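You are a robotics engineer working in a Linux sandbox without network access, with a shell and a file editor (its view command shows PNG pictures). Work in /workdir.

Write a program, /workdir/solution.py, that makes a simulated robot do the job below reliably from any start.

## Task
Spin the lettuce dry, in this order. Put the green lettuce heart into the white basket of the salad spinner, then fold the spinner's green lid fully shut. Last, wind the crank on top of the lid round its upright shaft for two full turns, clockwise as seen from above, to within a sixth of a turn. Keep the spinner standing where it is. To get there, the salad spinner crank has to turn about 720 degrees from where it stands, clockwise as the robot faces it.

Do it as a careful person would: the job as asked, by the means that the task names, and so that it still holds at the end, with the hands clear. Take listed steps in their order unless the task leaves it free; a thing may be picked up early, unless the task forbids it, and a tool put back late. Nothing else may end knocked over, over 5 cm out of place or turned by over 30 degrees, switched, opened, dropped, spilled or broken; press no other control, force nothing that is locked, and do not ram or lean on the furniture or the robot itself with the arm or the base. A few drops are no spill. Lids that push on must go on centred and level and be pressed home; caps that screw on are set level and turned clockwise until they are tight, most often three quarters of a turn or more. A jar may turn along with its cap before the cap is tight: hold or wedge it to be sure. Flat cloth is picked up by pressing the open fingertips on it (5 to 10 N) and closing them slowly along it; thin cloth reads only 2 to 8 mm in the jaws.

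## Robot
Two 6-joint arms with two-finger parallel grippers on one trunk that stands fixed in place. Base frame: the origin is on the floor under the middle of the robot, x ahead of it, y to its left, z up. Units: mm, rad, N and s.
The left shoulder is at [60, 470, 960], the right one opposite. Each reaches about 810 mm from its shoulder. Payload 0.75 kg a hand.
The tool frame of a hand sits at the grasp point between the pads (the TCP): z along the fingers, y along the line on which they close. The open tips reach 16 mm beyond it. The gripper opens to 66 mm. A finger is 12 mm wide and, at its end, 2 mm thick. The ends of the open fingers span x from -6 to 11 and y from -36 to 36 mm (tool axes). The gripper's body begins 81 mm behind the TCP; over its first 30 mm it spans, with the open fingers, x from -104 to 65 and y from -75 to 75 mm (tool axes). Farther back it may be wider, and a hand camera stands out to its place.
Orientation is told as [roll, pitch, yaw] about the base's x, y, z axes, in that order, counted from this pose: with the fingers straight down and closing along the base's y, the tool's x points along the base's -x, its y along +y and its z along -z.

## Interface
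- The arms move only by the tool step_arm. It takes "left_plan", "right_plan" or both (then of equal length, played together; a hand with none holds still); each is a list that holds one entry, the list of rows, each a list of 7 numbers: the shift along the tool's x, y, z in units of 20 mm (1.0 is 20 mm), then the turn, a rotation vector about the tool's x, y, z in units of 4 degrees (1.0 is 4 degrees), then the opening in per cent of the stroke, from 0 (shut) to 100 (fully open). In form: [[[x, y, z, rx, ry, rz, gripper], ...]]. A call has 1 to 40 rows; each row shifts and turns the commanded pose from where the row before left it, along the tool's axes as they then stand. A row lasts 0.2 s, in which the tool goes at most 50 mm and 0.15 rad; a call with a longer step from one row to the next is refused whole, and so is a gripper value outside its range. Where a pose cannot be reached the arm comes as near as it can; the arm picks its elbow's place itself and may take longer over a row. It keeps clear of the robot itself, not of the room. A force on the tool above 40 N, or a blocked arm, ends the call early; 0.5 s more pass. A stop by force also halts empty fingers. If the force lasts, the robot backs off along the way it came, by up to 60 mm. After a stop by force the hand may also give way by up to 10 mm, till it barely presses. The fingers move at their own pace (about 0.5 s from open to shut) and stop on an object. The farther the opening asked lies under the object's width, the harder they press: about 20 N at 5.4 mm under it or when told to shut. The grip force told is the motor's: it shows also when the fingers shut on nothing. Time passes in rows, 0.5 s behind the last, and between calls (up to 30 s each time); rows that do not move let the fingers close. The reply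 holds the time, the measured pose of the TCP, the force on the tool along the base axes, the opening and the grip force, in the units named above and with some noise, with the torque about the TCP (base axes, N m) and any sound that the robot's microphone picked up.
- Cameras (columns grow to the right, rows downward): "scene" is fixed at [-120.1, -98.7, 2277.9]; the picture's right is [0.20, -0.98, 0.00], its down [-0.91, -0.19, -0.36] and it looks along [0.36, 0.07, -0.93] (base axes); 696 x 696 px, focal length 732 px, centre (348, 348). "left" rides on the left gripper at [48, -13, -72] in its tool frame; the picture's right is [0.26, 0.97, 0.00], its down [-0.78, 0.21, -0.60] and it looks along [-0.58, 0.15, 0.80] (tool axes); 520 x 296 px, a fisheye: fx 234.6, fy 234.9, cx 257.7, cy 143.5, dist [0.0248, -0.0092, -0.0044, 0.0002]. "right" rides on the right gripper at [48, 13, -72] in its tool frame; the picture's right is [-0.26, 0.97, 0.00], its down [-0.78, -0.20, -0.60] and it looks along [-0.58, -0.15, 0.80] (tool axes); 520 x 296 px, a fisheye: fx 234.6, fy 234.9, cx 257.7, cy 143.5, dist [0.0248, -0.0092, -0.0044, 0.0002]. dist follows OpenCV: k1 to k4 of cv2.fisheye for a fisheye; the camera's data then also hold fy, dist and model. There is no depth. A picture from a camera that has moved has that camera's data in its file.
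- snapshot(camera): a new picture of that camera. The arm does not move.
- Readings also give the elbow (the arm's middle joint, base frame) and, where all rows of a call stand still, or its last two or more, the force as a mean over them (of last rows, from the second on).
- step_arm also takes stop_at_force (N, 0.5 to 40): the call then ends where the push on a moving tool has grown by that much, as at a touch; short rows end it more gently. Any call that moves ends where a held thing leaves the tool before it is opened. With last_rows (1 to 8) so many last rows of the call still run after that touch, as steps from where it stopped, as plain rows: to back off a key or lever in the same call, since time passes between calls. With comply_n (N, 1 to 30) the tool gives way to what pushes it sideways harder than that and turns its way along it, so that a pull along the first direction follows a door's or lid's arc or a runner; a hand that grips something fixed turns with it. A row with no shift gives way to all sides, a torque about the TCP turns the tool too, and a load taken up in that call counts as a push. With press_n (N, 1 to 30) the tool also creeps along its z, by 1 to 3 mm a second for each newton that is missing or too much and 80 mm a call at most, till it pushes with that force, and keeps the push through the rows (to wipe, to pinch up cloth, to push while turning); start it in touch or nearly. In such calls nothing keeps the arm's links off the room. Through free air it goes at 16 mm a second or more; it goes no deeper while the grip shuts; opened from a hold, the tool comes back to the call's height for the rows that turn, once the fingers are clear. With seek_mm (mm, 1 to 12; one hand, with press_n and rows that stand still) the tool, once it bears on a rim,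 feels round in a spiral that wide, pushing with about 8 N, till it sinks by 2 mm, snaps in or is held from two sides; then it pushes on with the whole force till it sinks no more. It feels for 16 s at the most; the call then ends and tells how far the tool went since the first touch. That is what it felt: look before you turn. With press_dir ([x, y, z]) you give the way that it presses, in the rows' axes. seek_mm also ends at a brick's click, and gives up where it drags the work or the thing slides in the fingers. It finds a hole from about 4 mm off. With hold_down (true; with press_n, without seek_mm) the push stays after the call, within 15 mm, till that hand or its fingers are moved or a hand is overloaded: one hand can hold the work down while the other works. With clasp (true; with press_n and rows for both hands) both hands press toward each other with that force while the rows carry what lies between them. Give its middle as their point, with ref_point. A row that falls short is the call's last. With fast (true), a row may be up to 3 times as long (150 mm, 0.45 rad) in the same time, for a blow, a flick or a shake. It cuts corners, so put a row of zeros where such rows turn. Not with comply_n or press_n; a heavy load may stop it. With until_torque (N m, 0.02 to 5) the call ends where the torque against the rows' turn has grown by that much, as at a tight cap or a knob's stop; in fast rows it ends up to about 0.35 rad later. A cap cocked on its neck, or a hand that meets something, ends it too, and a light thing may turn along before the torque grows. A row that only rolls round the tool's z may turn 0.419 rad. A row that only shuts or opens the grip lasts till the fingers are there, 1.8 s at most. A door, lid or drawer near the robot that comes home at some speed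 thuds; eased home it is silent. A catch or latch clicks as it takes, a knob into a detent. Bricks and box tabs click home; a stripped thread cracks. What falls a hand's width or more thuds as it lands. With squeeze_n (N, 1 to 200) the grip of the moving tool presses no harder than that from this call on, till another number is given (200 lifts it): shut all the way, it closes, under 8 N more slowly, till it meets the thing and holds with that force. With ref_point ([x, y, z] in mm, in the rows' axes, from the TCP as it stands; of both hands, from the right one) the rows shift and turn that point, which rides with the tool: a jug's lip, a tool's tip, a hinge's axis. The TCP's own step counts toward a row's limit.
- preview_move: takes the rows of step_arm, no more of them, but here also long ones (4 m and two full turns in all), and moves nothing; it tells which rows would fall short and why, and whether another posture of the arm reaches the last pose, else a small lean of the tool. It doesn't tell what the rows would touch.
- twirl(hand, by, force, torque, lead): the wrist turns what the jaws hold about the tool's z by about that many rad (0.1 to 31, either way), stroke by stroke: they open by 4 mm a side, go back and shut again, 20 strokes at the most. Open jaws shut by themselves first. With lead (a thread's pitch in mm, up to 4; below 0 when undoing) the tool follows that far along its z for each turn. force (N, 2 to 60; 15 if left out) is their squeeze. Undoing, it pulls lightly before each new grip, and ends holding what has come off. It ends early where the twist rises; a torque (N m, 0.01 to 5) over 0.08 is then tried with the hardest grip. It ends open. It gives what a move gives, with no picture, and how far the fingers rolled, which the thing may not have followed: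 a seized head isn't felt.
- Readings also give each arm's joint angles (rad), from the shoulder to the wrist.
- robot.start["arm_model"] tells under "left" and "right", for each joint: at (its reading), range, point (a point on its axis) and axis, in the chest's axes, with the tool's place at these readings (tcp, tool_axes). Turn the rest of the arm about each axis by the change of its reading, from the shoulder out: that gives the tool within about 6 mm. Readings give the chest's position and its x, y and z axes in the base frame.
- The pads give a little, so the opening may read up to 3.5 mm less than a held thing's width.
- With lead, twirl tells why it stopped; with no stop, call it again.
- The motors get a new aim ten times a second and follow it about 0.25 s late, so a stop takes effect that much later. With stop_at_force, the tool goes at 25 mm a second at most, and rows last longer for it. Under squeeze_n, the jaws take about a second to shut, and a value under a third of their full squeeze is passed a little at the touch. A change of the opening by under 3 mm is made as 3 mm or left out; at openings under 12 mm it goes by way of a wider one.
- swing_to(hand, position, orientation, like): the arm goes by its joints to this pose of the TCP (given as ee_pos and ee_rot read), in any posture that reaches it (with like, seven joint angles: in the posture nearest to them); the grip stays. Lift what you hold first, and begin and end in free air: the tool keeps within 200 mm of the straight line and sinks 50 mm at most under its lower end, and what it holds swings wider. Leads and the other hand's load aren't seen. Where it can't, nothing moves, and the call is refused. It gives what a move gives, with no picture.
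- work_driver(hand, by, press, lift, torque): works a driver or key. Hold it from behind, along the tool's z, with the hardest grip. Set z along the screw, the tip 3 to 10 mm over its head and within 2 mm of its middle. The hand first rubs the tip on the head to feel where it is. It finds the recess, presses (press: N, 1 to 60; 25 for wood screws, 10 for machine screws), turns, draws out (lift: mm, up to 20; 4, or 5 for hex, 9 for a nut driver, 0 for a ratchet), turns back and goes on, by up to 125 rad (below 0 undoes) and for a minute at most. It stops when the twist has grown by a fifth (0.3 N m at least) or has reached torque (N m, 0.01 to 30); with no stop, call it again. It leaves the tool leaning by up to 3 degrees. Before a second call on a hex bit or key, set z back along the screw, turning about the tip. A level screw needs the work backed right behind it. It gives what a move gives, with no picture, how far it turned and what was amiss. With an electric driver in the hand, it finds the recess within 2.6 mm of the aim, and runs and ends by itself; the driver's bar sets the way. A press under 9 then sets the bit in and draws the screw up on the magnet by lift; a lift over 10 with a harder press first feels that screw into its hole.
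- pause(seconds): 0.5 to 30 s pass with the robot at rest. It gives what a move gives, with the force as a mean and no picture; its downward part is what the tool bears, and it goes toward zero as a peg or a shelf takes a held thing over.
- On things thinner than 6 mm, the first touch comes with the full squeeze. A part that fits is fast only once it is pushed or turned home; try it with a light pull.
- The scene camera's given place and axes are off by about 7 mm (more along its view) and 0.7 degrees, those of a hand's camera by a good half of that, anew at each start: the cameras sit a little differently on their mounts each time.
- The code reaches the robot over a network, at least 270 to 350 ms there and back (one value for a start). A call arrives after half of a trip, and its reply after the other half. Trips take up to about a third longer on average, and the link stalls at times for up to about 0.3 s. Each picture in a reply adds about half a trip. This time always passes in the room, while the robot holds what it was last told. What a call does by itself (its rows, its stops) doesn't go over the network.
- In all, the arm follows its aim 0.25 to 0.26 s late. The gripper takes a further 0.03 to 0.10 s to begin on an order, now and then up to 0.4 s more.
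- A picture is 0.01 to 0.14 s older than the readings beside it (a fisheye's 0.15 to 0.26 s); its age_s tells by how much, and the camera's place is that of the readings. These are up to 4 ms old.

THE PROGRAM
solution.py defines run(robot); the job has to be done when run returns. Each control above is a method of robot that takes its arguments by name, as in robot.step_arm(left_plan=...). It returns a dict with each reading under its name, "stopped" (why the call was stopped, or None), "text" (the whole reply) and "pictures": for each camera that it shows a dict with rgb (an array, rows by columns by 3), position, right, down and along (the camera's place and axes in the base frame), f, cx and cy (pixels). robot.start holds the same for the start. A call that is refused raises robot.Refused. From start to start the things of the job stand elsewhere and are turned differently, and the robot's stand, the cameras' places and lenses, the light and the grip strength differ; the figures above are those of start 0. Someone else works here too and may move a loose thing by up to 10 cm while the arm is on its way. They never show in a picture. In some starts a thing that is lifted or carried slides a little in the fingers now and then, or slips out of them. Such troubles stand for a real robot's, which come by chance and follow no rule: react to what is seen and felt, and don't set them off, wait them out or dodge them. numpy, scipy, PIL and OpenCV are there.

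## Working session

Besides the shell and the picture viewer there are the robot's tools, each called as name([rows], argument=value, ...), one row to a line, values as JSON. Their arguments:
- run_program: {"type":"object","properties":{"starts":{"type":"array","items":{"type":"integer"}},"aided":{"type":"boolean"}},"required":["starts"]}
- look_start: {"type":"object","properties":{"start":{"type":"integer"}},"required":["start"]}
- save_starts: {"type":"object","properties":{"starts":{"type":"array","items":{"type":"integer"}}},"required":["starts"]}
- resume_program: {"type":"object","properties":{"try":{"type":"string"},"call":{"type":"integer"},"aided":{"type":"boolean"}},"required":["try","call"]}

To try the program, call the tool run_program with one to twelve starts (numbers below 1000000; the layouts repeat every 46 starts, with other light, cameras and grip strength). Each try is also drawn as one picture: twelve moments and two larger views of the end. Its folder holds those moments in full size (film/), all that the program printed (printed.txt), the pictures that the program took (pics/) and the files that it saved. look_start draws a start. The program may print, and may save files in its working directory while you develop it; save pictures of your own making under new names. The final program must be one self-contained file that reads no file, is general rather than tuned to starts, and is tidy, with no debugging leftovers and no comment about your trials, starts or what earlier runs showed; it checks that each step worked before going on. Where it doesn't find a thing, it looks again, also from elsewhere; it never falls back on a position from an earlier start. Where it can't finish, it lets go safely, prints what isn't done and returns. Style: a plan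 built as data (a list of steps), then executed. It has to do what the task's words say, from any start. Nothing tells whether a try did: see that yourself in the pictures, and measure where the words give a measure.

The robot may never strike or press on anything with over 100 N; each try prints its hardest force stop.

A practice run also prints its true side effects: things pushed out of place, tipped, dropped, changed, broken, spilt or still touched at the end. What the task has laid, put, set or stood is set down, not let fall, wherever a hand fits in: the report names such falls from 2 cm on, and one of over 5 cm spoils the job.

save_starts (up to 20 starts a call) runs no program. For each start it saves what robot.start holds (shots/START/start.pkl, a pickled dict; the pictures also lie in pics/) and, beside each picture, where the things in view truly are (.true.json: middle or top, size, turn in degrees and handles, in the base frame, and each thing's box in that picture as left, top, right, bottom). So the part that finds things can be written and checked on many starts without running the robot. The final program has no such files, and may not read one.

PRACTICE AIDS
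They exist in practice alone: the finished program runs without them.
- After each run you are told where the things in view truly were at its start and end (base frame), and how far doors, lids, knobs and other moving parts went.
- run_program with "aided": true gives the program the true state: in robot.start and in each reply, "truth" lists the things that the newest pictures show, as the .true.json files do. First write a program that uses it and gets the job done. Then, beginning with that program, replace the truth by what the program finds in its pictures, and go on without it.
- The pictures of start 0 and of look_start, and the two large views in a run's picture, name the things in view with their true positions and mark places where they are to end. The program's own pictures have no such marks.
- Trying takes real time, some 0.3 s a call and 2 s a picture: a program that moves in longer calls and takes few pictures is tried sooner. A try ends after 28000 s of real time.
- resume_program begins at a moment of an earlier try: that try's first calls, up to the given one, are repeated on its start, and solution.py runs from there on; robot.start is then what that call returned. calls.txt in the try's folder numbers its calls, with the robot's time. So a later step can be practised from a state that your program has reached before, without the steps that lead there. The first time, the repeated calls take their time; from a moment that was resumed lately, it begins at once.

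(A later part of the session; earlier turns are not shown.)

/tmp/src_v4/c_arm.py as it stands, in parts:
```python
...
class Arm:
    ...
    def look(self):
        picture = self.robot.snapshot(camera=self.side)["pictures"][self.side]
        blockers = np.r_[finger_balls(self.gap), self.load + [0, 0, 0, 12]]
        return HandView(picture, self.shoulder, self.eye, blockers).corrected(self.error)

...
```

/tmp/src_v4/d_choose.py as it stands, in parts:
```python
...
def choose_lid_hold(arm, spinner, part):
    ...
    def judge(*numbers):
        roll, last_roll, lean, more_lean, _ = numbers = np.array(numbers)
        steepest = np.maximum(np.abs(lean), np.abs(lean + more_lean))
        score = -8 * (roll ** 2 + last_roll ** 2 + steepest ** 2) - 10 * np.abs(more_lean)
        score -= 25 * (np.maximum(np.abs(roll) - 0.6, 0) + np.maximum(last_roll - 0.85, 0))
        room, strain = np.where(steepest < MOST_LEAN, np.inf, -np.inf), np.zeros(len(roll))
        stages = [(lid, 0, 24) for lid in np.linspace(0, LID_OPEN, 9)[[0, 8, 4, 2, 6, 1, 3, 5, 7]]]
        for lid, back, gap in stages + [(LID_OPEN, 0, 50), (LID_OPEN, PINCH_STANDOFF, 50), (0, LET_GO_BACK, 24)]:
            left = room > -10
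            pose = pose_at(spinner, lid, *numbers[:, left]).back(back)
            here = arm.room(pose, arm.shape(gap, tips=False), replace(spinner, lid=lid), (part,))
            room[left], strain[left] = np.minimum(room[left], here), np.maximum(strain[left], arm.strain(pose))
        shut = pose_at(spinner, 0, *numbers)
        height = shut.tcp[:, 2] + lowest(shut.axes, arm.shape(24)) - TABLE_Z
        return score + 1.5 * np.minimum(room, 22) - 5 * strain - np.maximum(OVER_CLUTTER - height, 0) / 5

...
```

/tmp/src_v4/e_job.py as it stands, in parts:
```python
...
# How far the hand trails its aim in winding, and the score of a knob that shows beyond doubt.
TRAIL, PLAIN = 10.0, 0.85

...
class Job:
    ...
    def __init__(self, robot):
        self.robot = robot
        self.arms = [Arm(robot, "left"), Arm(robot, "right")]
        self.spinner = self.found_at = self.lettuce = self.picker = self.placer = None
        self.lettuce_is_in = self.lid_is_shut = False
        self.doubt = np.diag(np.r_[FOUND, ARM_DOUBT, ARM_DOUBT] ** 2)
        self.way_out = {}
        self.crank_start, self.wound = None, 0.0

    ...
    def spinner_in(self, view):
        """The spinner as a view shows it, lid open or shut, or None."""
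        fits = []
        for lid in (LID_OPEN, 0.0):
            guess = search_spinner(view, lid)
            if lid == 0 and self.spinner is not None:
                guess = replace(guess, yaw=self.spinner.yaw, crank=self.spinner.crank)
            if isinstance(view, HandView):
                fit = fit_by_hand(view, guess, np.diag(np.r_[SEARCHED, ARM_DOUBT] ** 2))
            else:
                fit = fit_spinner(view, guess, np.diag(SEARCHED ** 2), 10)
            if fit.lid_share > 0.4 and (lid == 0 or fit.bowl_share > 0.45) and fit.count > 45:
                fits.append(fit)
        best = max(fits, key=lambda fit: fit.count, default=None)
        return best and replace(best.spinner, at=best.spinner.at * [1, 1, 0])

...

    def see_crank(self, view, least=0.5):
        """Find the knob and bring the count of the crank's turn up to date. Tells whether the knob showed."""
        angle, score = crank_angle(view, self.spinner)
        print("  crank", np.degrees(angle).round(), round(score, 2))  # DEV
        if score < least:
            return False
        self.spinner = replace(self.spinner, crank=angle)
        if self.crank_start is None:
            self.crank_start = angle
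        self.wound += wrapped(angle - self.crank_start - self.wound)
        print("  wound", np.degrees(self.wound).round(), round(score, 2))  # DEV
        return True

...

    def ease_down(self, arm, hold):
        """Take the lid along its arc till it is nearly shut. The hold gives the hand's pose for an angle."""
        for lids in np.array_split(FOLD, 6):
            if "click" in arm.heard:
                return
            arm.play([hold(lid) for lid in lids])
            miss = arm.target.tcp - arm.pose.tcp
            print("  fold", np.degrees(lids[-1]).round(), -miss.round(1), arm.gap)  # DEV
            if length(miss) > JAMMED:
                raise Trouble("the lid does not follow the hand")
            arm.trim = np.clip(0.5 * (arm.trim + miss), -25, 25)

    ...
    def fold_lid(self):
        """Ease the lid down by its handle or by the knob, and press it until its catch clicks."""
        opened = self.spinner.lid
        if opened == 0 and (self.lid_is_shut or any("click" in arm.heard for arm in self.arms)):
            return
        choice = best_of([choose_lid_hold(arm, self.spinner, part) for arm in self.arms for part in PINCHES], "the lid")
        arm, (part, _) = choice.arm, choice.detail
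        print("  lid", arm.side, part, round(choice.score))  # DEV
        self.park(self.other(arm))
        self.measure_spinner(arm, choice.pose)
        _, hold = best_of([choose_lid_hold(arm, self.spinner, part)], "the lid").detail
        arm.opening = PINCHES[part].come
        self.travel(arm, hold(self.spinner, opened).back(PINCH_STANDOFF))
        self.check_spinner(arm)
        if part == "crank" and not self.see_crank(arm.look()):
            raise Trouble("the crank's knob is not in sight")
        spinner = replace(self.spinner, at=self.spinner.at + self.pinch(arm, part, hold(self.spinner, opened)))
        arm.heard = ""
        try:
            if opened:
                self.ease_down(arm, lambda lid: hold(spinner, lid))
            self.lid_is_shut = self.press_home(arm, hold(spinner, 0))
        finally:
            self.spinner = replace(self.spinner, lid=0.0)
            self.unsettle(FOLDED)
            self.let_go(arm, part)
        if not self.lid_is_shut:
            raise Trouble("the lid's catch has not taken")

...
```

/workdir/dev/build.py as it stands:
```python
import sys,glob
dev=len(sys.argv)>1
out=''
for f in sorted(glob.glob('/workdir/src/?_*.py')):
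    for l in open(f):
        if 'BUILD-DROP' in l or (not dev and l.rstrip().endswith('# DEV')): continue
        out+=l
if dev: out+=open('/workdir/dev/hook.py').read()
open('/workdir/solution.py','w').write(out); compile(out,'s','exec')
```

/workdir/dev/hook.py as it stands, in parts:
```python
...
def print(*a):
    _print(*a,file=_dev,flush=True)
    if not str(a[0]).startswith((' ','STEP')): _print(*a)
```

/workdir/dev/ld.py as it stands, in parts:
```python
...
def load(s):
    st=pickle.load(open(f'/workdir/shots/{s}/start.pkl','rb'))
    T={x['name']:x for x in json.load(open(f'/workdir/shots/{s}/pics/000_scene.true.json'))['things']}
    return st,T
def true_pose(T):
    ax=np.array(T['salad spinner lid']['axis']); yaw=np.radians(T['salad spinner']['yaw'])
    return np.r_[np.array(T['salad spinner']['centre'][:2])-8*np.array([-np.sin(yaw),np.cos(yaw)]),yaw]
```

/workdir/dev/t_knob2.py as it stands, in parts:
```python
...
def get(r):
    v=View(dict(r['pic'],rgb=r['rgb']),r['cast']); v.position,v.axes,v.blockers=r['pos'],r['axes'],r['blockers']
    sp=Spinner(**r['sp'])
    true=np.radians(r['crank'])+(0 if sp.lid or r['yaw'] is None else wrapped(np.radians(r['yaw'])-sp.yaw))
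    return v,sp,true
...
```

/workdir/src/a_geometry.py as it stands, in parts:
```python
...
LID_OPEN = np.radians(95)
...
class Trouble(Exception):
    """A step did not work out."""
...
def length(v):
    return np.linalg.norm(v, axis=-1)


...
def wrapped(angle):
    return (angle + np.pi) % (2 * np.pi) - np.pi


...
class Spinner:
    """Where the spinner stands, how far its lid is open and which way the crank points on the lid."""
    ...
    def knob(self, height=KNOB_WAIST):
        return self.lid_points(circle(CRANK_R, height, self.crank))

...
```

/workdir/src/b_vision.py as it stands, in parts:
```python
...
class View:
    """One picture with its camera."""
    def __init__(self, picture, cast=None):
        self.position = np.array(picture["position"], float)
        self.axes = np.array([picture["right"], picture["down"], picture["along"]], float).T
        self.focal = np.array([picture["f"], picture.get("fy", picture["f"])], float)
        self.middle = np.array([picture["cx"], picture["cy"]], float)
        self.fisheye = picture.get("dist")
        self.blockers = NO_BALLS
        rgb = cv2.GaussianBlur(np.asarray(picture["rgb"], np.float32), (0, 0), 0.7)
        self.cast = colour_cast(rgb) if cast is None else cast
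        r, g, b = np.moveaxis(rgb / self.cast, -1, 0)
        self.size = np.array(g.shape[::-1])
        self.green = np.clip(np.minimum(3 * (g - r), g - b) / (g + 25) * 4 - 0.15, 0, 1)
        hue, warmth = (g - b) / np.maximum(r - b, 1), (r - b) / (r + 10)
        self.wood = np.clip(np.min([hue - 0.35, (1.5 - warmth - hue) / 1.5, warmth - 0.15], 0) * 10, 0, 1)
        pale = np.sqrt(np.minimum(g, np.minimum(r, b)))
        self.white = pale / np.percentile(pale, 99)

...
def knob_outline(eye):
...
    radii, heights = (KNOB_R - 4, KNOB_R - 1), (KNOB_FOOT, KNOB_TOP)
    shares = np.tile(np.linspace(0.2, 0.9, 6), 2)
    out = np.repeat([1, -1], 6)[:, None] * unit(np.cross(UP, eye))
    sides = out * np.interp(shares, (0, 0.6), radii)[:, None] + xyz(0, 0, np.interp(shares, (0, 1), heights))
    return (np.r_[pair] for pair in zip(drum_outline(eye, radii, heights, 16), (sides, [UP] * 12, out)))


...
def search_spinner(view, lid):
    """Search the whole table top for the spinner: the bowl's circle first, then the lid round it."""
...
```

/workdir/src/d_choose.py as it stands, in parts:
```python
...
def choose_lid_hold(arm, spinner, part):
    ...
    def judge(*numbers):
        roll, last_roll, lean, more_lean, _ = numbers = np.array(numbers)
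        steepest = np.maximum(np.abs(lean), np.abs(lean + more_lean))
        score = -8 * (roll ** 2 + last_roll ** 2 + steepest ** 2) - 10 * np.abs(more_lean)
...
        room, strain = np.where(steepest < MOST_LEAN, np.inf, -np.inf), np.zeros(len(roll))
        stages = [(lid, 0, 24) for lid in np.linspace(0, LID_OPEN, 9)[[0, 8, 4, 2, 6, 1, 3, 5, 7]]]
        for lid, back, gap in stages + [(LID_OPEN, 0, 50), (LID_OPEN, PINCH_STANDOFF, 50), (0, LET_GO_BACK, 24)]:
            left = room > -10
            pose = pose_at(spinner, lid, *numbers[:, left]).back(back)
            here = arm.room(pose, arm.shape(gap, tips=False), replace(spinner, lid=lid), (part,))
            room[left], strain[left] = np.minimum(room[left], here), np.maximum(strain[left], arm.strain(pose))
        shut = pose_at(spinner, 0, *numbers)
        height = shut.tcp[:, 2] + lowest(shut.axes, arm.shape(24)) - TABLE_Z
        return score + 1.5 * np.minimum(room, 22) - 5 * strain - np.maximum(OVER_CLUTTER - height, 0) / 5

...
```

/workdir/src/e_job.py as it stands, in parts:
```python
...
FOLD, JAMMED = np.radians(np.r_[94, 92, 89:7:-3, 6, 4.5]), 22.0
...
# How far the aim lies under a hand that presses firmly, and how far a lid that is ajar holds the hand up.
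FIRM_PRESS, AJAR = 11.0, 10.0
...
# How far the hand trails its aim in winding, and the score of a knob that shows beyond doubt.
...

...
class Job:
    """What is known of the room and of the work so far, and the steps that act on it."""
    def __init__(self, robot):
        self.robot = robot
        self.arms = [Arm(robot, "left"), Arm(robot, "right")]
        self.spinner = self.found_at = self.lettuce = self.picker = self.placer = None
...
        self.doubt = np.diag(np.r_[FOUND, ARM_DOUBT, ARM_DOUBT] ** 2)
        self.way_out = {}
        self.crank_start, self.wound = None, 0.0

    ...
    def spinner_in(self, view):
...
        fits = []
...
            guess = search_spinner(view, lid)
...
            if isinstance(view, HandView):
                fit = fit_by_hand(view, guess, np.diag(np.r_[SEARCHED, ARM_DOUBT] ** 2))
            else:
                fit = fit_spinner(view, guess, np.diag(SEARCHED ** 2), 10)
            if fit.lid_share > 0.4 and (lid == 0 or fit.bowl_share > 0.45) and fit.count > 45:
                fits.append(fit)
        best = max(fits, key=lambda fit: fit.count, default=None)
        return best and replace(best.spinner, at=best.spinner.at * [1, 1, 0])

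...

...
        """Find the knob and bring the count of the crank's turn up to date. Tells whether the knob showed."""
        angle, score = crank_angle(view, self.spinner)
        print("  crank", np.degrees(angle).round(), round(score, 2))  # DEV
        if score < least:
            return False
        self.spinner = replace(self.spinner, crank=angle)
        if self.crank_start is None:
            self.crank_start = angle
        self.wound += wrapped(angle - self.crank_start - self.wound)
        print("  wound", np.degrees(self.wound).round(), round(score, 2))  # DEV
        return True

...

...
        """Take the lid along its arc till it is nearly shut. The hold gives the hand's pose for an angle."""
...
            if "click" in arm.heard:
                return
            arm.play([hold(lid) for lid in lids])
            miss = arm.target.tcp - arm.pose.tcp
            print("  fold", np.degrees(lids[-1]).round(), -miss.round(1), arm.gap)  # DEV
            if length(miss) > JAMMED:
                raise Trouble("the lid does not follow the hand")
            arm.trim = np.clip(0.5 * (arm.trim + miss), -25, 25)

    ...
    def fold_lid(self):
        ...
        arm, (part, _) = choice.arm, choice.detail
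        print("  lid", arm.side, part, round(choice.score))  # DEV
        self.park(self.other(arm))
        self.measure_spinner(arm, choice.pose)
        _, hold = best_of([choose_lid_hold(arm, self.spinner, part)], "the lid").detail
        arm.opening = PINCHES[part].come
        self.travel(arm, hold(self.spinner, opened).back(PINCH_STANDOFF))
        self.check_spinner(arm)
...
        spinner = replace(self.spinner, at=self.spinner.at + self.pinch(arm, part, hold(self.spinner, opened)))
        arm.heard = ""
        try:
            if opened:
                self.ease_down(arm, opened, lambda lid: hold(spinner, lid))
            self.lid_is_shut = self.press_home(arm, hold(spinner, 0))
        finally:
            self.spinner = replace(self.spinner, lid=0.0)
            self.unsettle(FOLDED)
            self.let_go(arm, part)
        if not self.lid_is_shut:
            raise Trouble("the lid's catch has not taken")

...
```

```bash
cd /workdir && python3 - <<'E'
def sub(p,pairs):
    s=open(p).read()
    for a,b in pairs:
        assert s.count(a)==1,(p,a,s.count(a)); s=s.replace(a,b)
    open(p,'w').write(s)
sub('src/b_vision.py',[("np.min([(hue - 0.38) / 0.08, (0.9 - hue) / 0.15, (warmth - 0.18) / 0.12], 0)","np.min([hue - 0.35, (1.5 - warmth - hue) / 1.5, warmth - 0.15], 0) * 10"),
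 ('"""Silhouette of the knob, its ends and its sides, seen from eye: as for a drum."""','"""Silhouette of the knob seen from eye: that of a drum, with points along its sides added."""')])
sub('src/d_choose.py',[("""        score -= 25 * (np.maximum(np.abs(roll) - 0.6, 0) + np.maximum(last_roll - 0.85, 0))
""","""        score -= 25 * np.maximum([np.abs(roll) - 0.6, last_roll - 0.85, steepest - 0.85], 0).sum(0)
""")])
sub('src/e_job.py',[
("TRAIL, PLAIN = 10.0, 0.85","TRAIL, PLAIN = 10.0, 0.7"),
("def see_crank(self, view, least=0.5):","def see_crank(self, view, least=0.45):"),
("""# How far the aim lies under""","""# The angles at which the hinge's friction may hold a lid that has been touched.
PART_OPEN = np.radians(np.arange(93, 54, -2))
# How far the aim lies under"""),
("self.lettuce_is_in = self.lid_is_shut = False","self.lettuce_is_in = self.lid_is_touched = self.lid_is_shut = False"),
('''        """The spinner as a view shows it, lid open or shut, or None."""
        fits = []
        for lid in (LID_OPEN, 0.0):
            guess = search_spinner(view, lid)
            if lid == 0 and self.spinner is not None:
                guess = replace(guess, yaw=self.spinner.yaw, crank=self.spinner.crank)
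''','''        """The spinner as a view shows it, with the angle of its lid, or None."""
        fits = []
        for lid in np.r_[LID_OPEN, 0, PART_OPEN if self.lid_is_touched else []]:
            guess = search_spinner(view, lid)
            if self.spinner is not None:
                guess = replace(guess, yaw=guess.yaw if lid else self.spinner.yaw, crank=self.spinner.crank)
'''),
('''    def ease_down(self, arm, hold):
        """Take the lid along its arc till it is nearly shut. The hold gives the hand's pose for an angle."""
        for lids in np.array_split(FOLD, 6):
''','''    def ease_down(self, arm, opened, hold):
        """Take the lid along its arc till it is nearly shut. The hold gives the hand's pose for an angle."""
        for lids in np.array_split(FOLD[FOLD < opened], 6):
'''),
('''        if part == "crank" and not self.see_crank(arm.look()):
            raise Trouble("the crank's knob is not in sight")
''','''        expected = self.spinner.knob()
        if part == "crank" and (not self.see_crank(arm.look()) or length(self.spinner.knob() - expected) > 12):
            raise Trouble("the crank's knob does not show where it was expected")
        self.lid_is_touched = True
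'''),
("self.ease_down(arm, lambda lid","self.ease_down(arm, opened, lambda lid"),
])
E
cat > dev/t_part.py <<'E'
import sys,pickle,time; sys.path[:0]=['/workdir/src','/workdir/dev']
from e_job import *; from ld import *
np.set_printoptions(legacy='1.25',suppress=True,linewidth=200)
class Rb: pass
import glob
for run in ['026_start211','026_start195','026_start196','026_start206','026_start209','020_start147']:
    log=pickle.load(open(f'/workdir/runs/{run}/log.pkl','rb'))
    rb=Rb(); rb.start=load(0)[0]; job=Job(rb); job.lid_is_touched=True; seen=set()
    for d in log:
        if 'scene' not in d['pictures']: continue
        T={t['name']:t for t in d['truth']}; lid=T['salad spinner lid']['now']
        if lid in seen: continue
        seen.add(lid); t=time.time(); job.spinner=d.get('spinner') and Spinner(**d['spinner'])
        sp=job.spinner_in(View(d['pictures']['scene']))
        print(run,d['n'],'true',lid,true_pose(T).round(2),'est',sp and (np.degrees(sp.lid).round(),sp.at.round(),wrapped(sp.yaw).round(2)),round(time.time()-t,1))
E
OMP_NUM_THREADS=1 python3 dev/t_part.py; OMP_NUM_THREADS=1 python3 dev/t_knob2.py | head -3; cat dev/faults.py
```

```text
026_start211 1 true 95.0 [365.06 -68.03  -1.69] est (95.0, array([376., -59.,   0.]), -1.69) 8.0
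026_start211 48 true 78.6 [365.06 -68.03  -1.69] est (79.0, array([376., -60.,   0.]), -1.68) 7.9
026_start195 1 true 95.0 [361.48  13.26  -1.22] est (95.0, array([354.,   6.,  -0.]), -1.22) 7.7
026_start195 52 true 74.8 [361.48  13.26  -1.22] est (75.0, array([354.,   6.,  -0.]), -1.23) 7.6
026_start195 65 true -0.0 [361.48  13.26  -1.22] est (0.0, array([354.,   3.,   0.]), -1.24) 7.5
026_start196 1 true 95.0 [448.61 138.81  -2.22] est (95.0, array([454., 145.,   0.]), -2.2) 7.5
026_start206 1 true 95.0 [350.17  42.34  -1.36] est (95.0, array([349.,  28.,   0.]), -1.35) 8.1
026_start209 1 true 95.0 [343.    86.28  -1.61] est (95.0, array([344.,  80.,   0.]), -1.61) 7.8
020_start147 1 true 95.0 [301.2  -24.21  -2.91] est (95.0, array([295.,  -8.,   0.]), -2.9) 8.1
020_start147 95 true -0.0 [304.47 -60.37   2.55] est (0.0, array([299., -44.,   0.]), 2.95) 7.9
standoff 25 right 25 scores right [0.74 0.76 0.87 0.93] wrong []
open other 360 right 288 scores right [0.   0.   0.   0.38] wrong [0.96 0.93 0.82 0.79 0.77 0.75 0.75 0.74 0.65 0.6  0.55 0.55]
shut 533 right 533 scores right [0.51 0.85 0.95 0.97] wrong []

_FAULTS={}
def _once(name,when,pre=None,post=None):
    old=getattr(Job,name); st={'n':0}
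    def new(self,*a,**k):
        st['n']+=1; fire=st['n']==when
        if fire and pre: print('  FAULT before',name); pre(self)
        r=old(self,*a,**k)
        if fire and post: print('  FAULT after',name); post(self)
        return r
    setattr(Job,name,new)
    for i,s in enumerate(PLAN):
        if s.act is old: PLAN[i]=s._replace(act=new)
def _shift_lettuce(dx,dy):
    def f(j): j.lettuce=j.lettuce._replace(middle=j.lettuce.middle+[dx,dy,0])
    return f
def _shift_spinner(dx,dy,dyaw=0):
    def f(j): j.spinner=replace(j.spinner,at=j.spinner.at+[dx,dy,0],yaw=j.spinner.yaw+dyaw); j.found_at=j.found_at+[dx,dy,0]
    return f
def _drop(j):
    a=j.holder(); a.opening=STROKE; a.play([a.target]*3); a.opening=0
def _drop_on_way(share):
    old=Arm.play; st={'done':False}
    def new(self,poses,**k):
        if len(self.load) and len(poses)>14 and not st['done']:
            st['done']=True; n=int(len(poses)*share); old(self,poses[:n]); print('  FAULT drop at',self.pose.tcp.round())
            self.opening=STROKE; old(self,[self.target]*2); self.opening=0; self.start_anew(False); raise Trouble('held thing left')
        return old(self,poses,**k)
    Arm.play=new
def _blind_scene():
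    old=Job.scene
    def new(self):
        v=old(self); v.green=v.green*0; v.white=v.white*0; return v
    Job.scene=new
def _deaf():
    Job.clicked=lambda s:False
def _no_basket():
    def f(j): raise Trouble('test')
    for i,s in enumerate(PLAN):
        if s.act is Job.set_lettuce_down: PLAN[i]=s._replace(act=f)
def _inject(k):
    print('  FAULT kind',k)
    if k==0: _once('find_lettuce',1,post=_shift_lettuce(70,-70)); _once('pick_lettuce',1,post=_shift_spinner(-60,60,0.2)); _deaf()
    if k==1: _once('pick_lettuce',1,post=_drop); _once('set_lettuce_down',1,post=_shift_spinner(70,-50,-0.2))
    if k==2: _drop_on_way(0.4); _once('push_knob_round',1,post=_shift_spinner(50,50))
    if k==3: _blind_scene()
    if k==4: _no_basket()
    if k==5: _drop_on_way(0.65)
_run2=run
def run(robot):
    import os; print('  cwd',os.getcwd())
    v=View(robot.start['pictures']['scene']); p=search_spinner(v,LID_OPEN)
    key=min(_KEYS,key=lambda k:length(np.array(k[:2])-p.at[:2])+200*abs(wrapped(np.radians(k[2])-p.yaw)))
    _inject(key[3]); _run2(robot)
_KEYS=[(369,73,-135,0),(398,-101,-26,1),(438,20,58,2),(347,6,174,3),(458,60,100,4),(361,13,-70,5)]
```

```bash
cd /workdir && python3 dev/build.py dev && python3 -c "import solution" && rm -f moves.txt dev.txt
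```

```text
(no output)
```

run_program(starts=[257,252,241,242,204,187,205,215,194,193,198,184], aided=true)

```text
start 257: the program ran to its end; ended at 286 s after 127 calls; force stops 0; side effects: none; picture: runs/027_start257/film.png
truly, at the start (base frame, mm): lettuce heart middle [404.0, -315.0, 766.0]; salad spinner middle [373.0, -69.0, 806.0], turned -97.0 degrees; salad spinner lid middle [495.0, -85.0, 1001.0], turned to 95.0 degrees (shut 0.0, open 95.0); salad spinner crank middle [532.0, -128.0, 996.0], turned to 0.0 degrees (shut 0.0, open 360.0)
truly, at the end (base frame, mm): lettuce heart middle [358.0, -54.0, 774.0]; salad spinner middle [373.0, -69.0, 806.0], turned -98.0 degrees; salad spinner lid middle [363.0, -68.0, 870.0], turned to -0.0 degrees (shut 0.0, open 95.0); salad spinner crank middle [353.0, -104.0, 912.0], turned to -730.6 degrees (shut 0.0, open 360.0)
truly, parts that move: salad spinner lid turns from 0 (shut) to 95 (open) degrees: 95 at the start, -0 to 95 on the way, -0 at the end; salad spinner crank turns from 0 (shut) to 360 (open) degrees: 0 at the start, -730.6 to 0.2 on the way, -730.6 at the end; salad spinner basket turns from 0 (shut) to 360 (open) degrees: 0.1 at the start, -2191.8 to 0.5 on the way, -2191.8 at the end
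Done: the lettuce is in the basket, the lid is shut and the crank has made two turns.

start 252: the program ran to its end; ended at 299 s after 128 calls; force stops 0; side effects: none; picture: runs/027_start252/film.png
truly, at the start (base frame, mm): lettuce heart middle [354.0, -265.0, 766.0]; salad spinner middle [358.0, 44.0, 806.0], turned -78.0 degrees; salad spinner lid middle [479.0, 68.0, 1001.0], turned to 95.0 degrees (shut 0.0, open 95.0); salad spinner crank middle [528.0, 40.0, 996.0], turned to 0.0 degrees (shut 0.0, open 360.0)
truly, at the end (base frame, mm): lettuce heart middle [365.0, 38.0, 774.0]; salad spinner middle [358.0, 43.0, 806.0], turned -79.0 degrees; salad spinner lid middle [348.0, 41.0, 870.0], turned to -0.0 degrees (shut 0.0, open 95.0); salad spinner crank middle [353.0, 4.0, 912.0], turned to -726.7 degrees (shut 0.0, open 360.0)
truly, parts that move: salad spinner lid turns from 0 (shut) to 95 (open) degrees: 95 at the start, -0 to 95 on the way, -0 at the end; salad spinner crank turns from 0 (shut) to 360 (open) degrees: 0 at the start, -726.7 to 0.2 on the way, -726.7 at the end; salad spinner basket turns from 0 (shut) to 360 (open) degrees: 0.1 at the start, -2180.2 to 0.5 on the way, -2180.2 at the end
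Done: the lettuce is in the basket, the lid is shut and the crank has made two turns.

start 241: the program ran to its end; ended at 294 s after 133 calls; force stops 0; side effects: none; picture: runs/027_start241/film.png
truly, at the start (base frame, mm): lettuce heart middle [354.0, -265.0, 766.0]; salad spinner middle [369.0, 16.0, 806.0], turned -70.0 degrees; salad spinner lid middle [486.0, 57.0, 1001.0], turned to 95.0 degrees (shut 0.0, open 95.0); salad spinner crank middle [538.0, 36.0, 996.0], turned to 0.0 degrees (shut 0.0, open 360.0)
truly, at the end (base frame, mm): salad spinner middle [369.0, 16.0, 806.0], turned -71.0 degrees; salad spinner lid middle [360.0, 12.0, 870.0], turned to -0.0 degrees (shut 0.0, open 95.0); salad spinner crank middle [387.0, -15.0, 912.0], turned to -696.1 degrees (shut 0.0, open 360.0)
truly, parts that move: salad spinner lid turns from 0 (shut) to 95 (open) degrees: 95 at the start, -0 to 95 on the way, -0 at the end; salad spinner crank turns from 0 (shut) to 360 (open) degrees: 0 at the start, -696.1 to 0.2 on the way, -696.1 at the end; salad spinner basket turns from 0 (shut) to 360 (open) degrees: 0.1 at the start, -2088.4 to 0.5 on the way, -2088.4 at the end
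Done: the lettuce is in the basket, the lid is shut and the crank has made two turns.

start 242: the program ran to its end; ended at 333 s after 143 calls; force stops 0; side effects: none; picture: runs/027_start242/film.png
truly, at the start (base frame, mm): lettuce heart middle [404.0, -215.0, 766.0]; salad spinner middle [455.0, 134.0, 806.0], turned -127.0 degrees; salad spinner lid middle [554.0, 60.0, 1001.0], turned to 95.0 degrees (shut 0.0, open 95.0); salad spinner crank middle [565.0, 5.0, 996.0], turned to 0.0 degrees (shut 0.0, open 360.0)
truly, at the end (base frame, mm): salad spinner middle [457.0, 131.0, 806.0], turned -129.0 degrees; salad spinner lid middle [449.0, 137.0, 870.0], turned to -0.0 degrees (shut 0.0, open 95.0); salad spinner crank middle [420.0, 114.0, 912.0], turned to -735.0 degrees (shut 0.0, open 360.0)
truly, parts that move: salad spinner lid turns from 0 (shut) to 95 (open) degrees: 95 at the start, -0 to 95 on the way, -0 at the end; salad spinner crank turns from 0 (shut) to 360 (open) degrees: 0 at the start, -735 to 6 on the way, -735 at the end; salad spinner basket turns from 0 (shut) to 360 (open) degrees: 0.1 at the start, -2205 to 18 on the way, -2205 at the end
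Done: the lettuce is in the basket, the lid is shut and the crank has made two turns.

start 204: the program ran to its end; ended at 291 s after 128 calls; force stops 0; side effects: none; picture: runs/027_start204/film.png
truly, at the start (base frame, mm): lettuce heart middle [404.0, -315.0, 766.0]; salad spinner middle [399.0, -22.0, 806.0], turned 23.0 degrees; salad spinner lid middle [351.0, 92.0, 1001.0], turned to 95.0 degrees (shut 0.0, open 95.0); salad spinner crank middle [369.0, 146.0, 996.0], turned to 0.0 degrees (shut 0.0, open 360.0)
truly, at the end (base frame, mm): salad spinner middle [400.0, -22.0, 806.0], turned 22.0 degrees; salad spinner lid middle [403.0, -31.0, 870.0], turned to -0.0 degrees (shut 0.0, open 95.0); salad spinner crank middle [439.0, -19.0, 912.0], turned to -727.1 degrees (shut 0.0, open 360.0)
truly, parts that move: salad spinner lid turns from 0 (shut) to 95 (open) degrees: 95 at the start, -0 to 95 on the way, -0 at the end; salad spinner crank turns from 0 (shut) to 360 (open) degrees: 0 at the start, -727.1 to 4.3 on the way, -727.1 at the end; salad spinner basket turns from 0 (shut) to 360 (open) degrees: 0.1 at the start, -2181.2 to 12.8 on the way, -2181.2 at the end
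Done: the lettuce is in the basket, the lid is shut and the crank has made two turns.

start 187: the program ran to its end; ended at 271 s after 131 calls; force stops 1, the hardest at 40 N; side effects: none; picture: runs/027_start187/film.png
truly, at the start (base frame, mm): lettuce heart middle [721.0, -149.0, 766.0]; salad spinner middle [477.0, -5.0, 806.0], turned 56.0 degrees; salad spinner lid middle [375.0, 64.0, 1001.0], turned to 95.0 degrees (shut 0.0, open 95.0); salad spinner crank middle [362.0, 119.0, 996.0], turned to 0.0 degrees (shut 0.0, open 360.0)
truly, at the end (base frame, mm): salad spinner middle [478.0, -6.0, 806.0], turned 54.0 degrees; salad spinner lid middle [486.0, -12.0, 870.0], turned to -0.0 degrees (shut 0.0, open 95.0); salad spinner crank middle [505.0, 21.0, 912.0], turned to -715.9 degrees (shut 0.0, open 360.0)
truly, parts that move: salad spinner lid turns from 0 (shut) to 95 (open) degrees: 95 at the start, -0 to 95 on the way, -0 at the end; salad spinner crank turns from 0 (shut) to 360 (open) degrees: 0 at the start, -715.9 to 7.6 on the way, -715.9 at the end; salad spinner basket turns from 0 (shut) to 360 (open) degrees: 0.1 at the start, -2147.8 to 22.8 on the way, -2147.8 at the end
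Done: the lettuce is in the basket, the lid is shut and the crank has made two turns.

start 205: the program ran to its end; ended at 262 s after 123 calls; force stops 0; side effects: none; picture: runs/027_start205/film.png
truly, at the start (base frame, mm): lettuce heart middle [454.0, -265.0, 766.0]; salad spinner middle [431.0, 24.0, 806.0], turned 58.0 degrees; salad spinner lid middle [327.0, 90.0, 1001.0], turned to 95.0 degrees (shut 0.0, open 95.0); salad spinner crank middle [311.0, 144.0, 996.0], turned to 0.0 degrees (shut 0.0, open 360.0)
truly, at the end (base frame, mm): lettuce heart middle [465.0, 18.0, 774.0]; salad spinner middle [431.0, 25.0, 806.0], turned 57.0 degrees; salad spinner lid middle [439.0, 19.0, 870.0], turned to -0.0 degrees (shut 0.0, open 95.0); salad spinner crank middle [462.0, 49.0, 912.0], turned to -728.4 degrees (shut 0.0, open 360.0)
truly, parts that move: salad spinner lid turns from 0 (shut) to 95 (open) degrees: 95 at the start, -0 to 95 on the way, -0 at the end; salad spinner crank turns from 0 (shut) to 360 (open) degrees: 0 at the start, -728.4 to 7.5 on the way, -728.4 at the end; salad spinner basket turns from 0 (shut) to 360 (open) degrees: 0.1 at the start, -2185.2 to 22.4 on the way, -2185.2 at the end
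Done: the lettuce is in the basket, the lid is shut and the crank has made two turns.

start 215: the program ran to its end; ended at 335 s after 147 calls; force stops 0; side effects: none; picture: runs/027_start215/film.png
truly, at the start (base frame, mm): lettuce heart middle [604.0, -315.0, 766.0]; salad spinner middle [548.0, 23.0, 806.0], turned 142.0 degrees; salad spinner lid middle [473.0, -75.0, 1001.0], turned to 95.0 degrees (shut 0.0, open 95.0); salad spinner crank middle [417.0, -85.0, 996.0], turned to 0.0 degrees (shut 0.0, open 360.0)
truly, at the end (base frame, mm): salad spinner middle [543.0, 22.0, 806.0], turned 138.0 degrees; salad spinner lid middle [550.0, 29.0, 870.0], turned to -0.0 degrees (shut 0.0, open 95.0); salad spinner crank middle [517.0, 49.0, 912.0], turned to -712.3 degrees (shut 0.0, open 360.0)
truly, parts that move: salad spinner lid turns from 0 (shut) to 95 (open) degrees: 95 at the start, -0 to 95 on the way, -0 at the end; salad spinner crank turns from 0 (shut) to 360 (open) degrees: 0 at the start, -712.3 to 9 on the way, -712.3 at the end; salad spinner basket turns from 0 (shut) to 360 (open) degrees: 0.1 at the start, -2136.9 to 27.1 on the way, -2136.9 at the end
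Done: the lettuce is in the basket, the lid is shut and the crank has made two turns.

start 194: the program ran to its end; ended at 346 s after 147 calls; force stops 0; side effects: none; picture: runs/027_start194/film.png
truly, at the start (base frame, mm): lettuce heart middle [404.0, -215.0, 766.0]; salad spinner middle [324.0, -12.0, 806.0], turned -175.0 degrees; salad spinner lid middle [334.0, -135.0, 1001.0], turned to 95.0 degrees (shut 0.0, open 95.0); salad spinner crank middle [300.0, -180.0, 996.0], turned to 0.0 degrees (shut 0.0, open 360.0)
truly, at the end (base frame, mm): lettuce heart middle [371.0, 38.0, 777.0]; salad spinner middle [323.0, -12.0, 806.0], turned -176.0 degrees; salad spinner lid middle [322.0, -2.0, 870.0], turned to -0.0 degrees (shut 0.0, open 95.0); salad spinner crank middle [285.0, -1.0, 912.0], turned to -728.7 degrees (shut 0.0, open 360.0)
truly, parts that move: salad spinner lid turns from 0 (shut) to 95 (open) degrees: 95 at the start, -0 to 95 on the way, -0 at the end; salad spinner crank turns from 0 (shut) to 360 (open) degrees: 0 at the start, -728.7 to 5.3 on the way, -728.7 at the end; salad spinner basket turns from 0 (shut) to 360 (open) degrees: 0.1 at the start, -2186.2 to 15.9 on the way, -2186.2 at the end
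Done: the lettuce is in the basket, the lid is shut and the crank has made two turns.

start 193: the program ran to its end; ended at 264 s after 121 calls; force stops 0; side effects: none; picture: runs/027_start193/film.png
truly, at the start (base frame, mm): lettuce heart middle [354.0, -215.0, 766.0]; salad spinner middle [303.0, -32.0, 806.0], turned -167.0 degrees; salad spinner lid middle [330.0, -152.0, 1001.0], turned to 95.0 degrees (shut 0.0, open 95.0); salad spinner crank middle [303.0, -202.0, 995.0], turned to 0.6 degrees (shut 0.0, open 360.0)
truly, at the end (base frame, mm): lettuce heart middle [336.0, -28.0, 774.0]; salad spinner middle [303.0, -32.0, 806.0], turned -167.0 degrees; salad spinner lid middle [300.0, -22.0, 870.0], turned to -0.0 degrees (shut 0.0, open 95.0); salad spinner crank middle [263.0, -28.0, 912.0], turned to -726.2 degrees (shut 0.0, open 360.0)
truly, parts that move: salad spinner lid turns from 0 (shut) to 95 (open) degrees: 95 at the start, -0 to 95 on the way, -0 at the end; salad spinner crank turns from 0 (shut) to 360 (open) degrees: 0.6 at the start, -726.2 to 3.4 on the way, -726.2 at the end; salad spinner basket turns from 0 (shut) to 360 (open) degrees: 1.7 at the start, -2178.7 to 10.3 on the way, -2178.7 at the end
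Done: the lettuce is in the basket, the lid is shut and the crank has made two turns.

start 198: the program ran to its end; ended at 341 s after 144 calls; force stops 0; side effects: none; picture: runs/027_start198/film.png
truly, at the start (base frame, mm): lettuce heart middle [404.0, -265.0, 766.0]; salad spinner middle [369.0, 62.0, 806.0], turned -175.0 degrees; salad spinner lid middle [379.0, -61.0, 1001.0], turned to 95.0 degrees (shut 0.0, open 95.0); salad spinner crank middle [345.0, -106.0, 996.0], turned to 0.0 degrees (shut 0.0, open 360.0)
truly, at the end (base frame, mm): salad spinner middle [369.0, 62.0, 806.0], turned -176.0 degrees; salad spinner lid middle [368.0, 71.0, 870.0], turned to -0.0 degrees (shut 0.0, open 95.0); salad spinner crank middle [331.0, 75.0, 912.0], turned to -733.1 degrees (shut 0.0, open 360.0)
truly, parts that move: salad spinner lid turns from 0 (shut) to 95 (open) degrees: 95 at the start, -0 to 95 on the way, -0 at the end; salad spinner crank turns from 0 (shut) to 360 (open) degrees: 0 at the start, -733.1 to 2.8 on the way, -733.1 at the end; salad spinner basket turns from 0 (shut) to 360 (open) degrees: 0.1 at the start, -2199.4 to 8.4 on the way, -2199.4 at the end
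Done: the lettuce is in the basket, the lid is shut and the crank has made two turns.

start 184: the program ran to its end; ended at 279 s after 128 calls; force stops 0; side effects: none; picture: runs/027_start184/film.png
truly, at the start (base frame, mm): lettuce heart middle [404.0, -215.0, 766.0]; salad spinner middle [375.0, 67.0, 806.0], turned -135.0 degrees; salad spinner lid middle [462.0, -20.0, 1001.0], turned to 95.0 degrees (shut 0.0, open 95.0); salad spinner crank middle [465.0, -76.0, 996.0], turned to 0.0 degrees (shut 0.0, open 360.0)
truly, at the end (base frame, mm): lettuce heart middle [397.0, 73.0, 774.0]; salad spinner middle [377.0, 64.0, 806.0], turned -138.0 degrees; salad spinner lid middle [371.0, 71.0, 870.0], turned to -0.0 degrees (shut 0.0, open 95.0); salad spinner crank middle [340.0, 50.0, 912.0], turned to -730.0 degrees (shut 0.0, open 360.0)
truly, parts that move: salad spinner lid turns from 0 (shut) to 95 (open) degrees: 95 at the start, -0 to 95 on the way, -0 at the end; salad spinner crank turns from 0 (shut) to 360 (open) degrees: 0 at the start, -730 to 3.7 on the way, -730 at the end; salad spinner basket turns from 0 (shut) to 360 (open) degrees: 0.1 at the start, -2189.9 to 11.1 on the way, -2189.9 at the end
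Done: the lettuce is in the basket, the lid is shut and the crank has made two turns.
```

```bash
cd /workdir && for r in runs/027_*; do echo "== $r"; grep -E "^  (lid|pinch|let go|room|shut)|^  !|^[a-z]" $r/dev.txt | cut -c1-130 | tr '\n' ';'; echo; grep -E "^  (fold)" $r/dev.txt | tr -s ' ' | tr '\n' ';'; echo; grep "^  crank" $r/dev.txt | awk '{printf "%s ",$3}'; echo; grep "e heart" $r/moves.txt | tail -1 | cut -c1-170; done
```

```text
== runs/027_start184
  room 20 right right;  lid right crank 32;  pinch 21.8 [-1.1  1.7  0.2];  ! 50 ['heard: click'];  shut click 0 [ 3.7 -2.7 -1.8] 21.1;  let go 0;
 fold 80.0 [ 1.7 -1.1 -0.7] 21.8; fold 62.0 [ 0.1 0.7 -0.9] 21.4; fold 47.0 [-0.2 0.4 -2.3] 21.4; fold 32.0 [-0.2 -0.4 -4.9] 21.4; fold 17.0 [ 2.5 -1.9 -2.9] 21.1; fold 4.0 [ 3.5 -2. -3.2] 21.1;
0.96 0.97 0.98 0.97 0.97 0.98 0.97 0.97 0.97 0.98 
127 truth e heart [397.0, 73.0, 774.0]    | spinner [377.0, 64.0, 806.0] -138.0 0  | ner lid -0.0   [[279.0, 174.0, 866.0]] | r crank -730.0   [[330.0, 43.0, 923.0]] |  b
== runs/027_start187
  room 21 right right;  lid right crank 27;  pinch 21.8 [ 0.7  0.8 -1.5];  ! 48 ['heard: click'];  shut click 0 [-1.   0.7  0.7] 20.8;  let go 0;  ! 74 ['stopped in row 6 (right hand): the force on the tool passed its limit at 40 N (the readings are from after the stop); the;
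 fold 80.0 [-1.2 0.9 -4.9] 21.1; fold 62.0 [ 0.1 0.4 -4.1] 21.1; fold 47.0 [-0.3 0.8 -4.2] 20.8; fold 32.0 [-0.6 0.4 -5.3] 21.1; fold 17.0 [-5.2 2.7 0.3] 20.8; fold 4.0 [ 0.3 -0.9 -3.5] 20.8;
0.94 0.92 0.9 0.88 0.95 0.93 0.96 0.91 0.95 0.93 
130 truth e heart [490.0, -1.0, 774.0]    | spinner [478.0, -6.0, 806.0] 54.0 0  | ner lid -0.0   [[598.0, -94.0, 866.0]] | r crank -715.9   [[512.0, 31.0, 923.0]] |  bas
== runs/027_start193
  room 19 right right;  lid right crank 33;  pinch 20.6 [-0.6  1.3 -0.3];  ! 45 ['heard: click'];  shut click 0 [-0.5 -2.3 -1.3] 20.4;  let go 0;
 fold 80.0 [-0.2 -0.3 -1.4] 20.4; fold 62.0 [-0.1 -1. -2.8] 20.4; fold 47.0 [-0.1 -2.3 -2.8] 20.4; fold 32.0 [-0.2 -2.5 -3.1] 20.4; fold 17.0 [ 0. -2.9 -3.2] 20.4; fold 4.0 [-0.3 -3. -3.7] 20.4;
0.95 0.94 0.97 0.96 0.96 0.96 0.97 0.89 0.97 0.96 
120 truth e heart [336.0, -28.0, 774.0]    | spinner [303.0, -32.0, 806.0] -167.0 0  | ner lid -0.0   [[270.0, 113.0, 866.0]] | r crank -726.2   [[251.0, -30.0, 923.0]] |
== runs/027_start194
  room 11 right left;  lid right crank 33;  pinch 20.9 [ 0.2  1.5 -0.3];  ! 69 ['heard: click'];  shut click 0 [-0.5 -0.6 -0.1] 20.5;  let go 0;
 fold 80.0 [ 0.3 -0.4 -2.2] 20.5; fold 62.0 [ 0.2 0.1 -3. ] 20.5; fold 47.0 [ 0.4 -2.7 -2.5] 20.5; fold 32.0 [ 0.4 -2.2 -3.5] 20.5; fold 17.0 [ 0.5 -2.5 -5. ] 20.5; fold 4.0 [ 0.3 -2.8 -5.5] 20.5;
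0.98 0.97 0.99 0.96 0.97 0.96 0.99 0.95 0.99 0.99 
146 truth e heart [371.0, 38.0, 777.0]    | spinner [323.0, -12.0, 806.0] -176.0 0  | ner lid -0.0   [[312.0, 136.0, 866.0]] | r crank -728.7   [[273.0, 0.0, 923.0]] |  b
== runs/027_start198
  room 13 right left;  lid right crank 30;  pinch 20.5 [ 1.5  0.6 -2.4];  ! 68 ['heard: click'];  shut click 0 [ 1.8 -1.3 -0.4] 20.3;  let go 0;
 fold 80.0 [ 0.3 -1.6 -3.3] 20.3; fold 62.0 [ 0.3 -1.8 -3.1] 20.5; fold 47.0 [ 0.4 -2. -3.3] 20.3; fold 32.0 [ 0.4 -2.1 -4.4] 20.3; fold 17.0 [ 0.9 -3.1 -5.1] 20.3; fold 4.0 [ 1.4 -2. -6.1] 20.3;
0.98 0.98 0.98 0.97 0.97 0.98 0.98 0.97 0.97 0.98 
143 truth e heart [395.0, 108.0, 774.0]    | spinner [369.0, 62.0, 806.0] -176.0 0  | ner lid -0.0   [[357.0, 209.0, 866.0]] | r crank -733.1   [[319.0, 77.0, 923.0]] |  
== runs/027_start204
  room 19 right right;  lid left crank 28;  pinch 19.9 [ 2.  -0.6 -0.3];  ! 50 ['heard: click'];  shut click 0 [ 1.9  1.4 -1. ] 19.8;  let go 0;
 fold 80.0 [-0.3 2.5 -3.3] 19.9; fold 62.0 [-0.3 1.9 -3.2] 19.9; fold 47.0 [ 0.5 1.3 -3.3] 19.9; fold 32.0 [ 0.8 1.6 -3.7] 19.9; fold 17.0 [ 0.6 2.5 -3.1] 19.9; fold 4.0 [ 0.9 2.3 -4.6] 19.9;
1.0 0.99 0.97 0.97 0.98 0.95 0.99 0.94 0.96 0.96 
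127 truth e heart [399.0, -17.0, 774.0]    | spinner [400.0, -22.0, 806.0] 22.0 0  | ner lid -0.0   [[456.0, -159.0, 866.0]] | r crank -727.1   [[451.0, -16.0, 923.0]] | 
== runs/027_start205
  room 18 right right;  lid left crank 27;  pinch 20.2 [-0.8 -0.8 -1.7];  ! 48 ['heard: click'];  shut click 0 [-0.3  1.   0.2] 20.2;  let go 0;
 fold 80.0 [-2. 0.9 -3. ] 19.9; fold 62.0 [-0.7 0.7 -2.6] 19.9; fold 47.0 [-1.4 1.2 -3.1] 19.9; fold 32.0 [-1.1 1.4 -4.8] 19.9; fold 17.0 [-1. 1.8 -5.6] 20.2; fold 4.0 [-0.7 1.9 -4.8] 20.2;
0.95 0.96 0.98 0.98 0.98 0.92 0.98 0.98 0.98 1.0 
122 truth e heart [465.0, 18.0, 774.0]    | spinner [431.0, 25.0, 806.0] 57.0 0  | ner lid -0.0   [[555.0, -55.0, 866.0]] | r crank -728.4   [[470.0, 58.0, 923.0]] |  bas
== runs/027_start215
  room -29 right left;  lid left crank 25;  pinch 22.1 [ 0.3 -1.8 -0.8];  ! 69 ['heard: click'];  shut click 0 [ 0.1 -1.2  0.9] 20.7;  let go 0;
 fold 80.0 [-0.3 -0.7 -6.1] 21.1; fold 62.0 [ 0.5 0.2 -5.3] 21.1; fold 47.0 [ 0.4 -0.2 -5.1] 21.1; fold 32.0 [-0.3 -0.6 -5.3] 21.1; fold 17.0 [-1.9 -1.7 -4.4] 21.1; fold 4.0 [-1.6 -1.3 -4.4] 21.4;
0.99 0.61 0.93 0.8 0.94 0.96 0.85 0.78 0.97 0.96 
146 truth e heart [594.0, 51.0, 777.0]    | spinner [543.0, 22.0, 806.0] 138.0 0  | ner lid -0.0   [[642.0, 132.0, 866.0]] | r crank -712.3   [[507.0, 55.0, 923.0]] |  ba
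== runs/027_start241
  room 18 right right;  lid left handle 20;  pinch 9.7 [ 1.5 -0.9 -0.1];  ! 53 ['heard: click'];  shut click 0 [ 0.5  1.7 -0.3] 14.5;  let go 0;
 fold 80.0 [-2.9 -3.4 -0.3] 14.7; fold 62.0 [-0.7 0.2 -1.7] 14.7; fold 47.0 [-0.2 -1.5 0.9] 14.7; fold 32.0 [-0.7 2.2 -3.1] 14.7; fold 17.0 [-0.2 -0.4 -2.3] 14.7; fold 4.0 [-0.5 0.9 -1.3] 14.7;
0.98 0.99 0.99 0.78 0.95 0.98 0.98 0.91 0.95 0.97 
132 truth e heart [363.0, 26.0, 774.0]    | spinner [369.0, 16.0, 806.0] -71.0 0  | ner lid -0.0   [[229.0, -32.0, 866.0]] | r crank -696.1   [[396.0, -24.0, 923.0]] |  b
== runs/027_start242
  room 5 right left;  lid right crank 25;  pinch 20.4 [ 0.7  0.9 -2.4];  ! 66 ['heard: click'];  shut click 0 [ 3.7 -3.   2.5] 20.2;  let go 0;
 fold 80.0 [ 0.9 -0.5 -4.6] 20.2; fold 62.0 [ 0. 0.1 -3.8] 20.2; fold 47.0 [-1.2 1. -4.2] 20.1; fold 32.0 [-1. 1. -5.2] 20.1; fold 17.0 [ 1. -2.2 -3.3] 20.2; fold 4.0 [ 1.1 -1.6 -4. ] 20.1;
0.76 0.99 0.98 0.97 0.99 0.97 0.98 0.97 0.98 1.0 
142 truth e heart [481.0, 167.0, 777.0]    | spinner [457.0, 131.0, 806.0] -129.0 0  | ner lid -0.0   [[342.0, 225.0, 866.0]] | r crank -735.0   [[410.0, 107.0, 923.0]] |
== runs/027_start252
  room 18 right right;  lid left handle 21;  pinch 7.0 [ 1.2 -0.7 -4.1];  ! 50 ['heard: click'];  shut click 0 [ 0.3  1.  -2.2] 15.2;  let go 0;
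 fold 80.0 [-0.6 -0.6 -2.6] 15.2; fold 62.0 [-1.4 -1.3 -1.7] 15.2; fold 47.0 [ 0. 0.4 -0.6] 15.2; fold 32.0 [-1.1 -0.9 -0.5] 15.2; fold 17.0 [-0. 1.4 -1.5] 15.2; fold 4.0 [ 0.4 1.5 -0.3] 15.2;
0.97 0.97 0.96 0.98 0.97 0.98 0.97 0.97 1.0 
127 truth e heart [365.0, 38.0, 774.0]    | spinner [358.0, 43.0, 806.0] -79.0 0  | ner lid -0.0   [[213.0, 15.0, 866.0]] | r crank -726.7   [[354.0, -8.0, 923.0]] |  bas
== runs/027_start257
  room 18 right right;  lid right handle 22;  pinch 9.6 [ 0.4  1.5 -0.9];  ! 49 ['heard: click'];  shut click 0 [1.2 0.1 0.5] 14.5;  let go 0;
 fold 80.0 [-0.7 0.9 2.3] 14.5; fold 62.0 [-1. 0.7 -1.1] 14.5; fold 47.0 [ 0.1 -0.3 -1.8] 14.8; fold 32.0 [ 0.2 -0.6 -0. ] 14.8; fold 17.0 [ 0.5 0.2 -1.8] 14.8; fold 4.0 [ 1.1 -1.2 -0.9] 14.8;
0.95 0.96 0.92 0.97 0.66 0.95 0.96 0.95 0.98 0.74 
126 truth e heart [358.0, -54.0, 774.0]    | spinner [373.0, -69.0, 806.0] -98.0 0  | ner lid -0.0   [[226.0, -49.0, 866.0]] | r crank -730.6   [[349.0, -115.0, 923.0]] |
```

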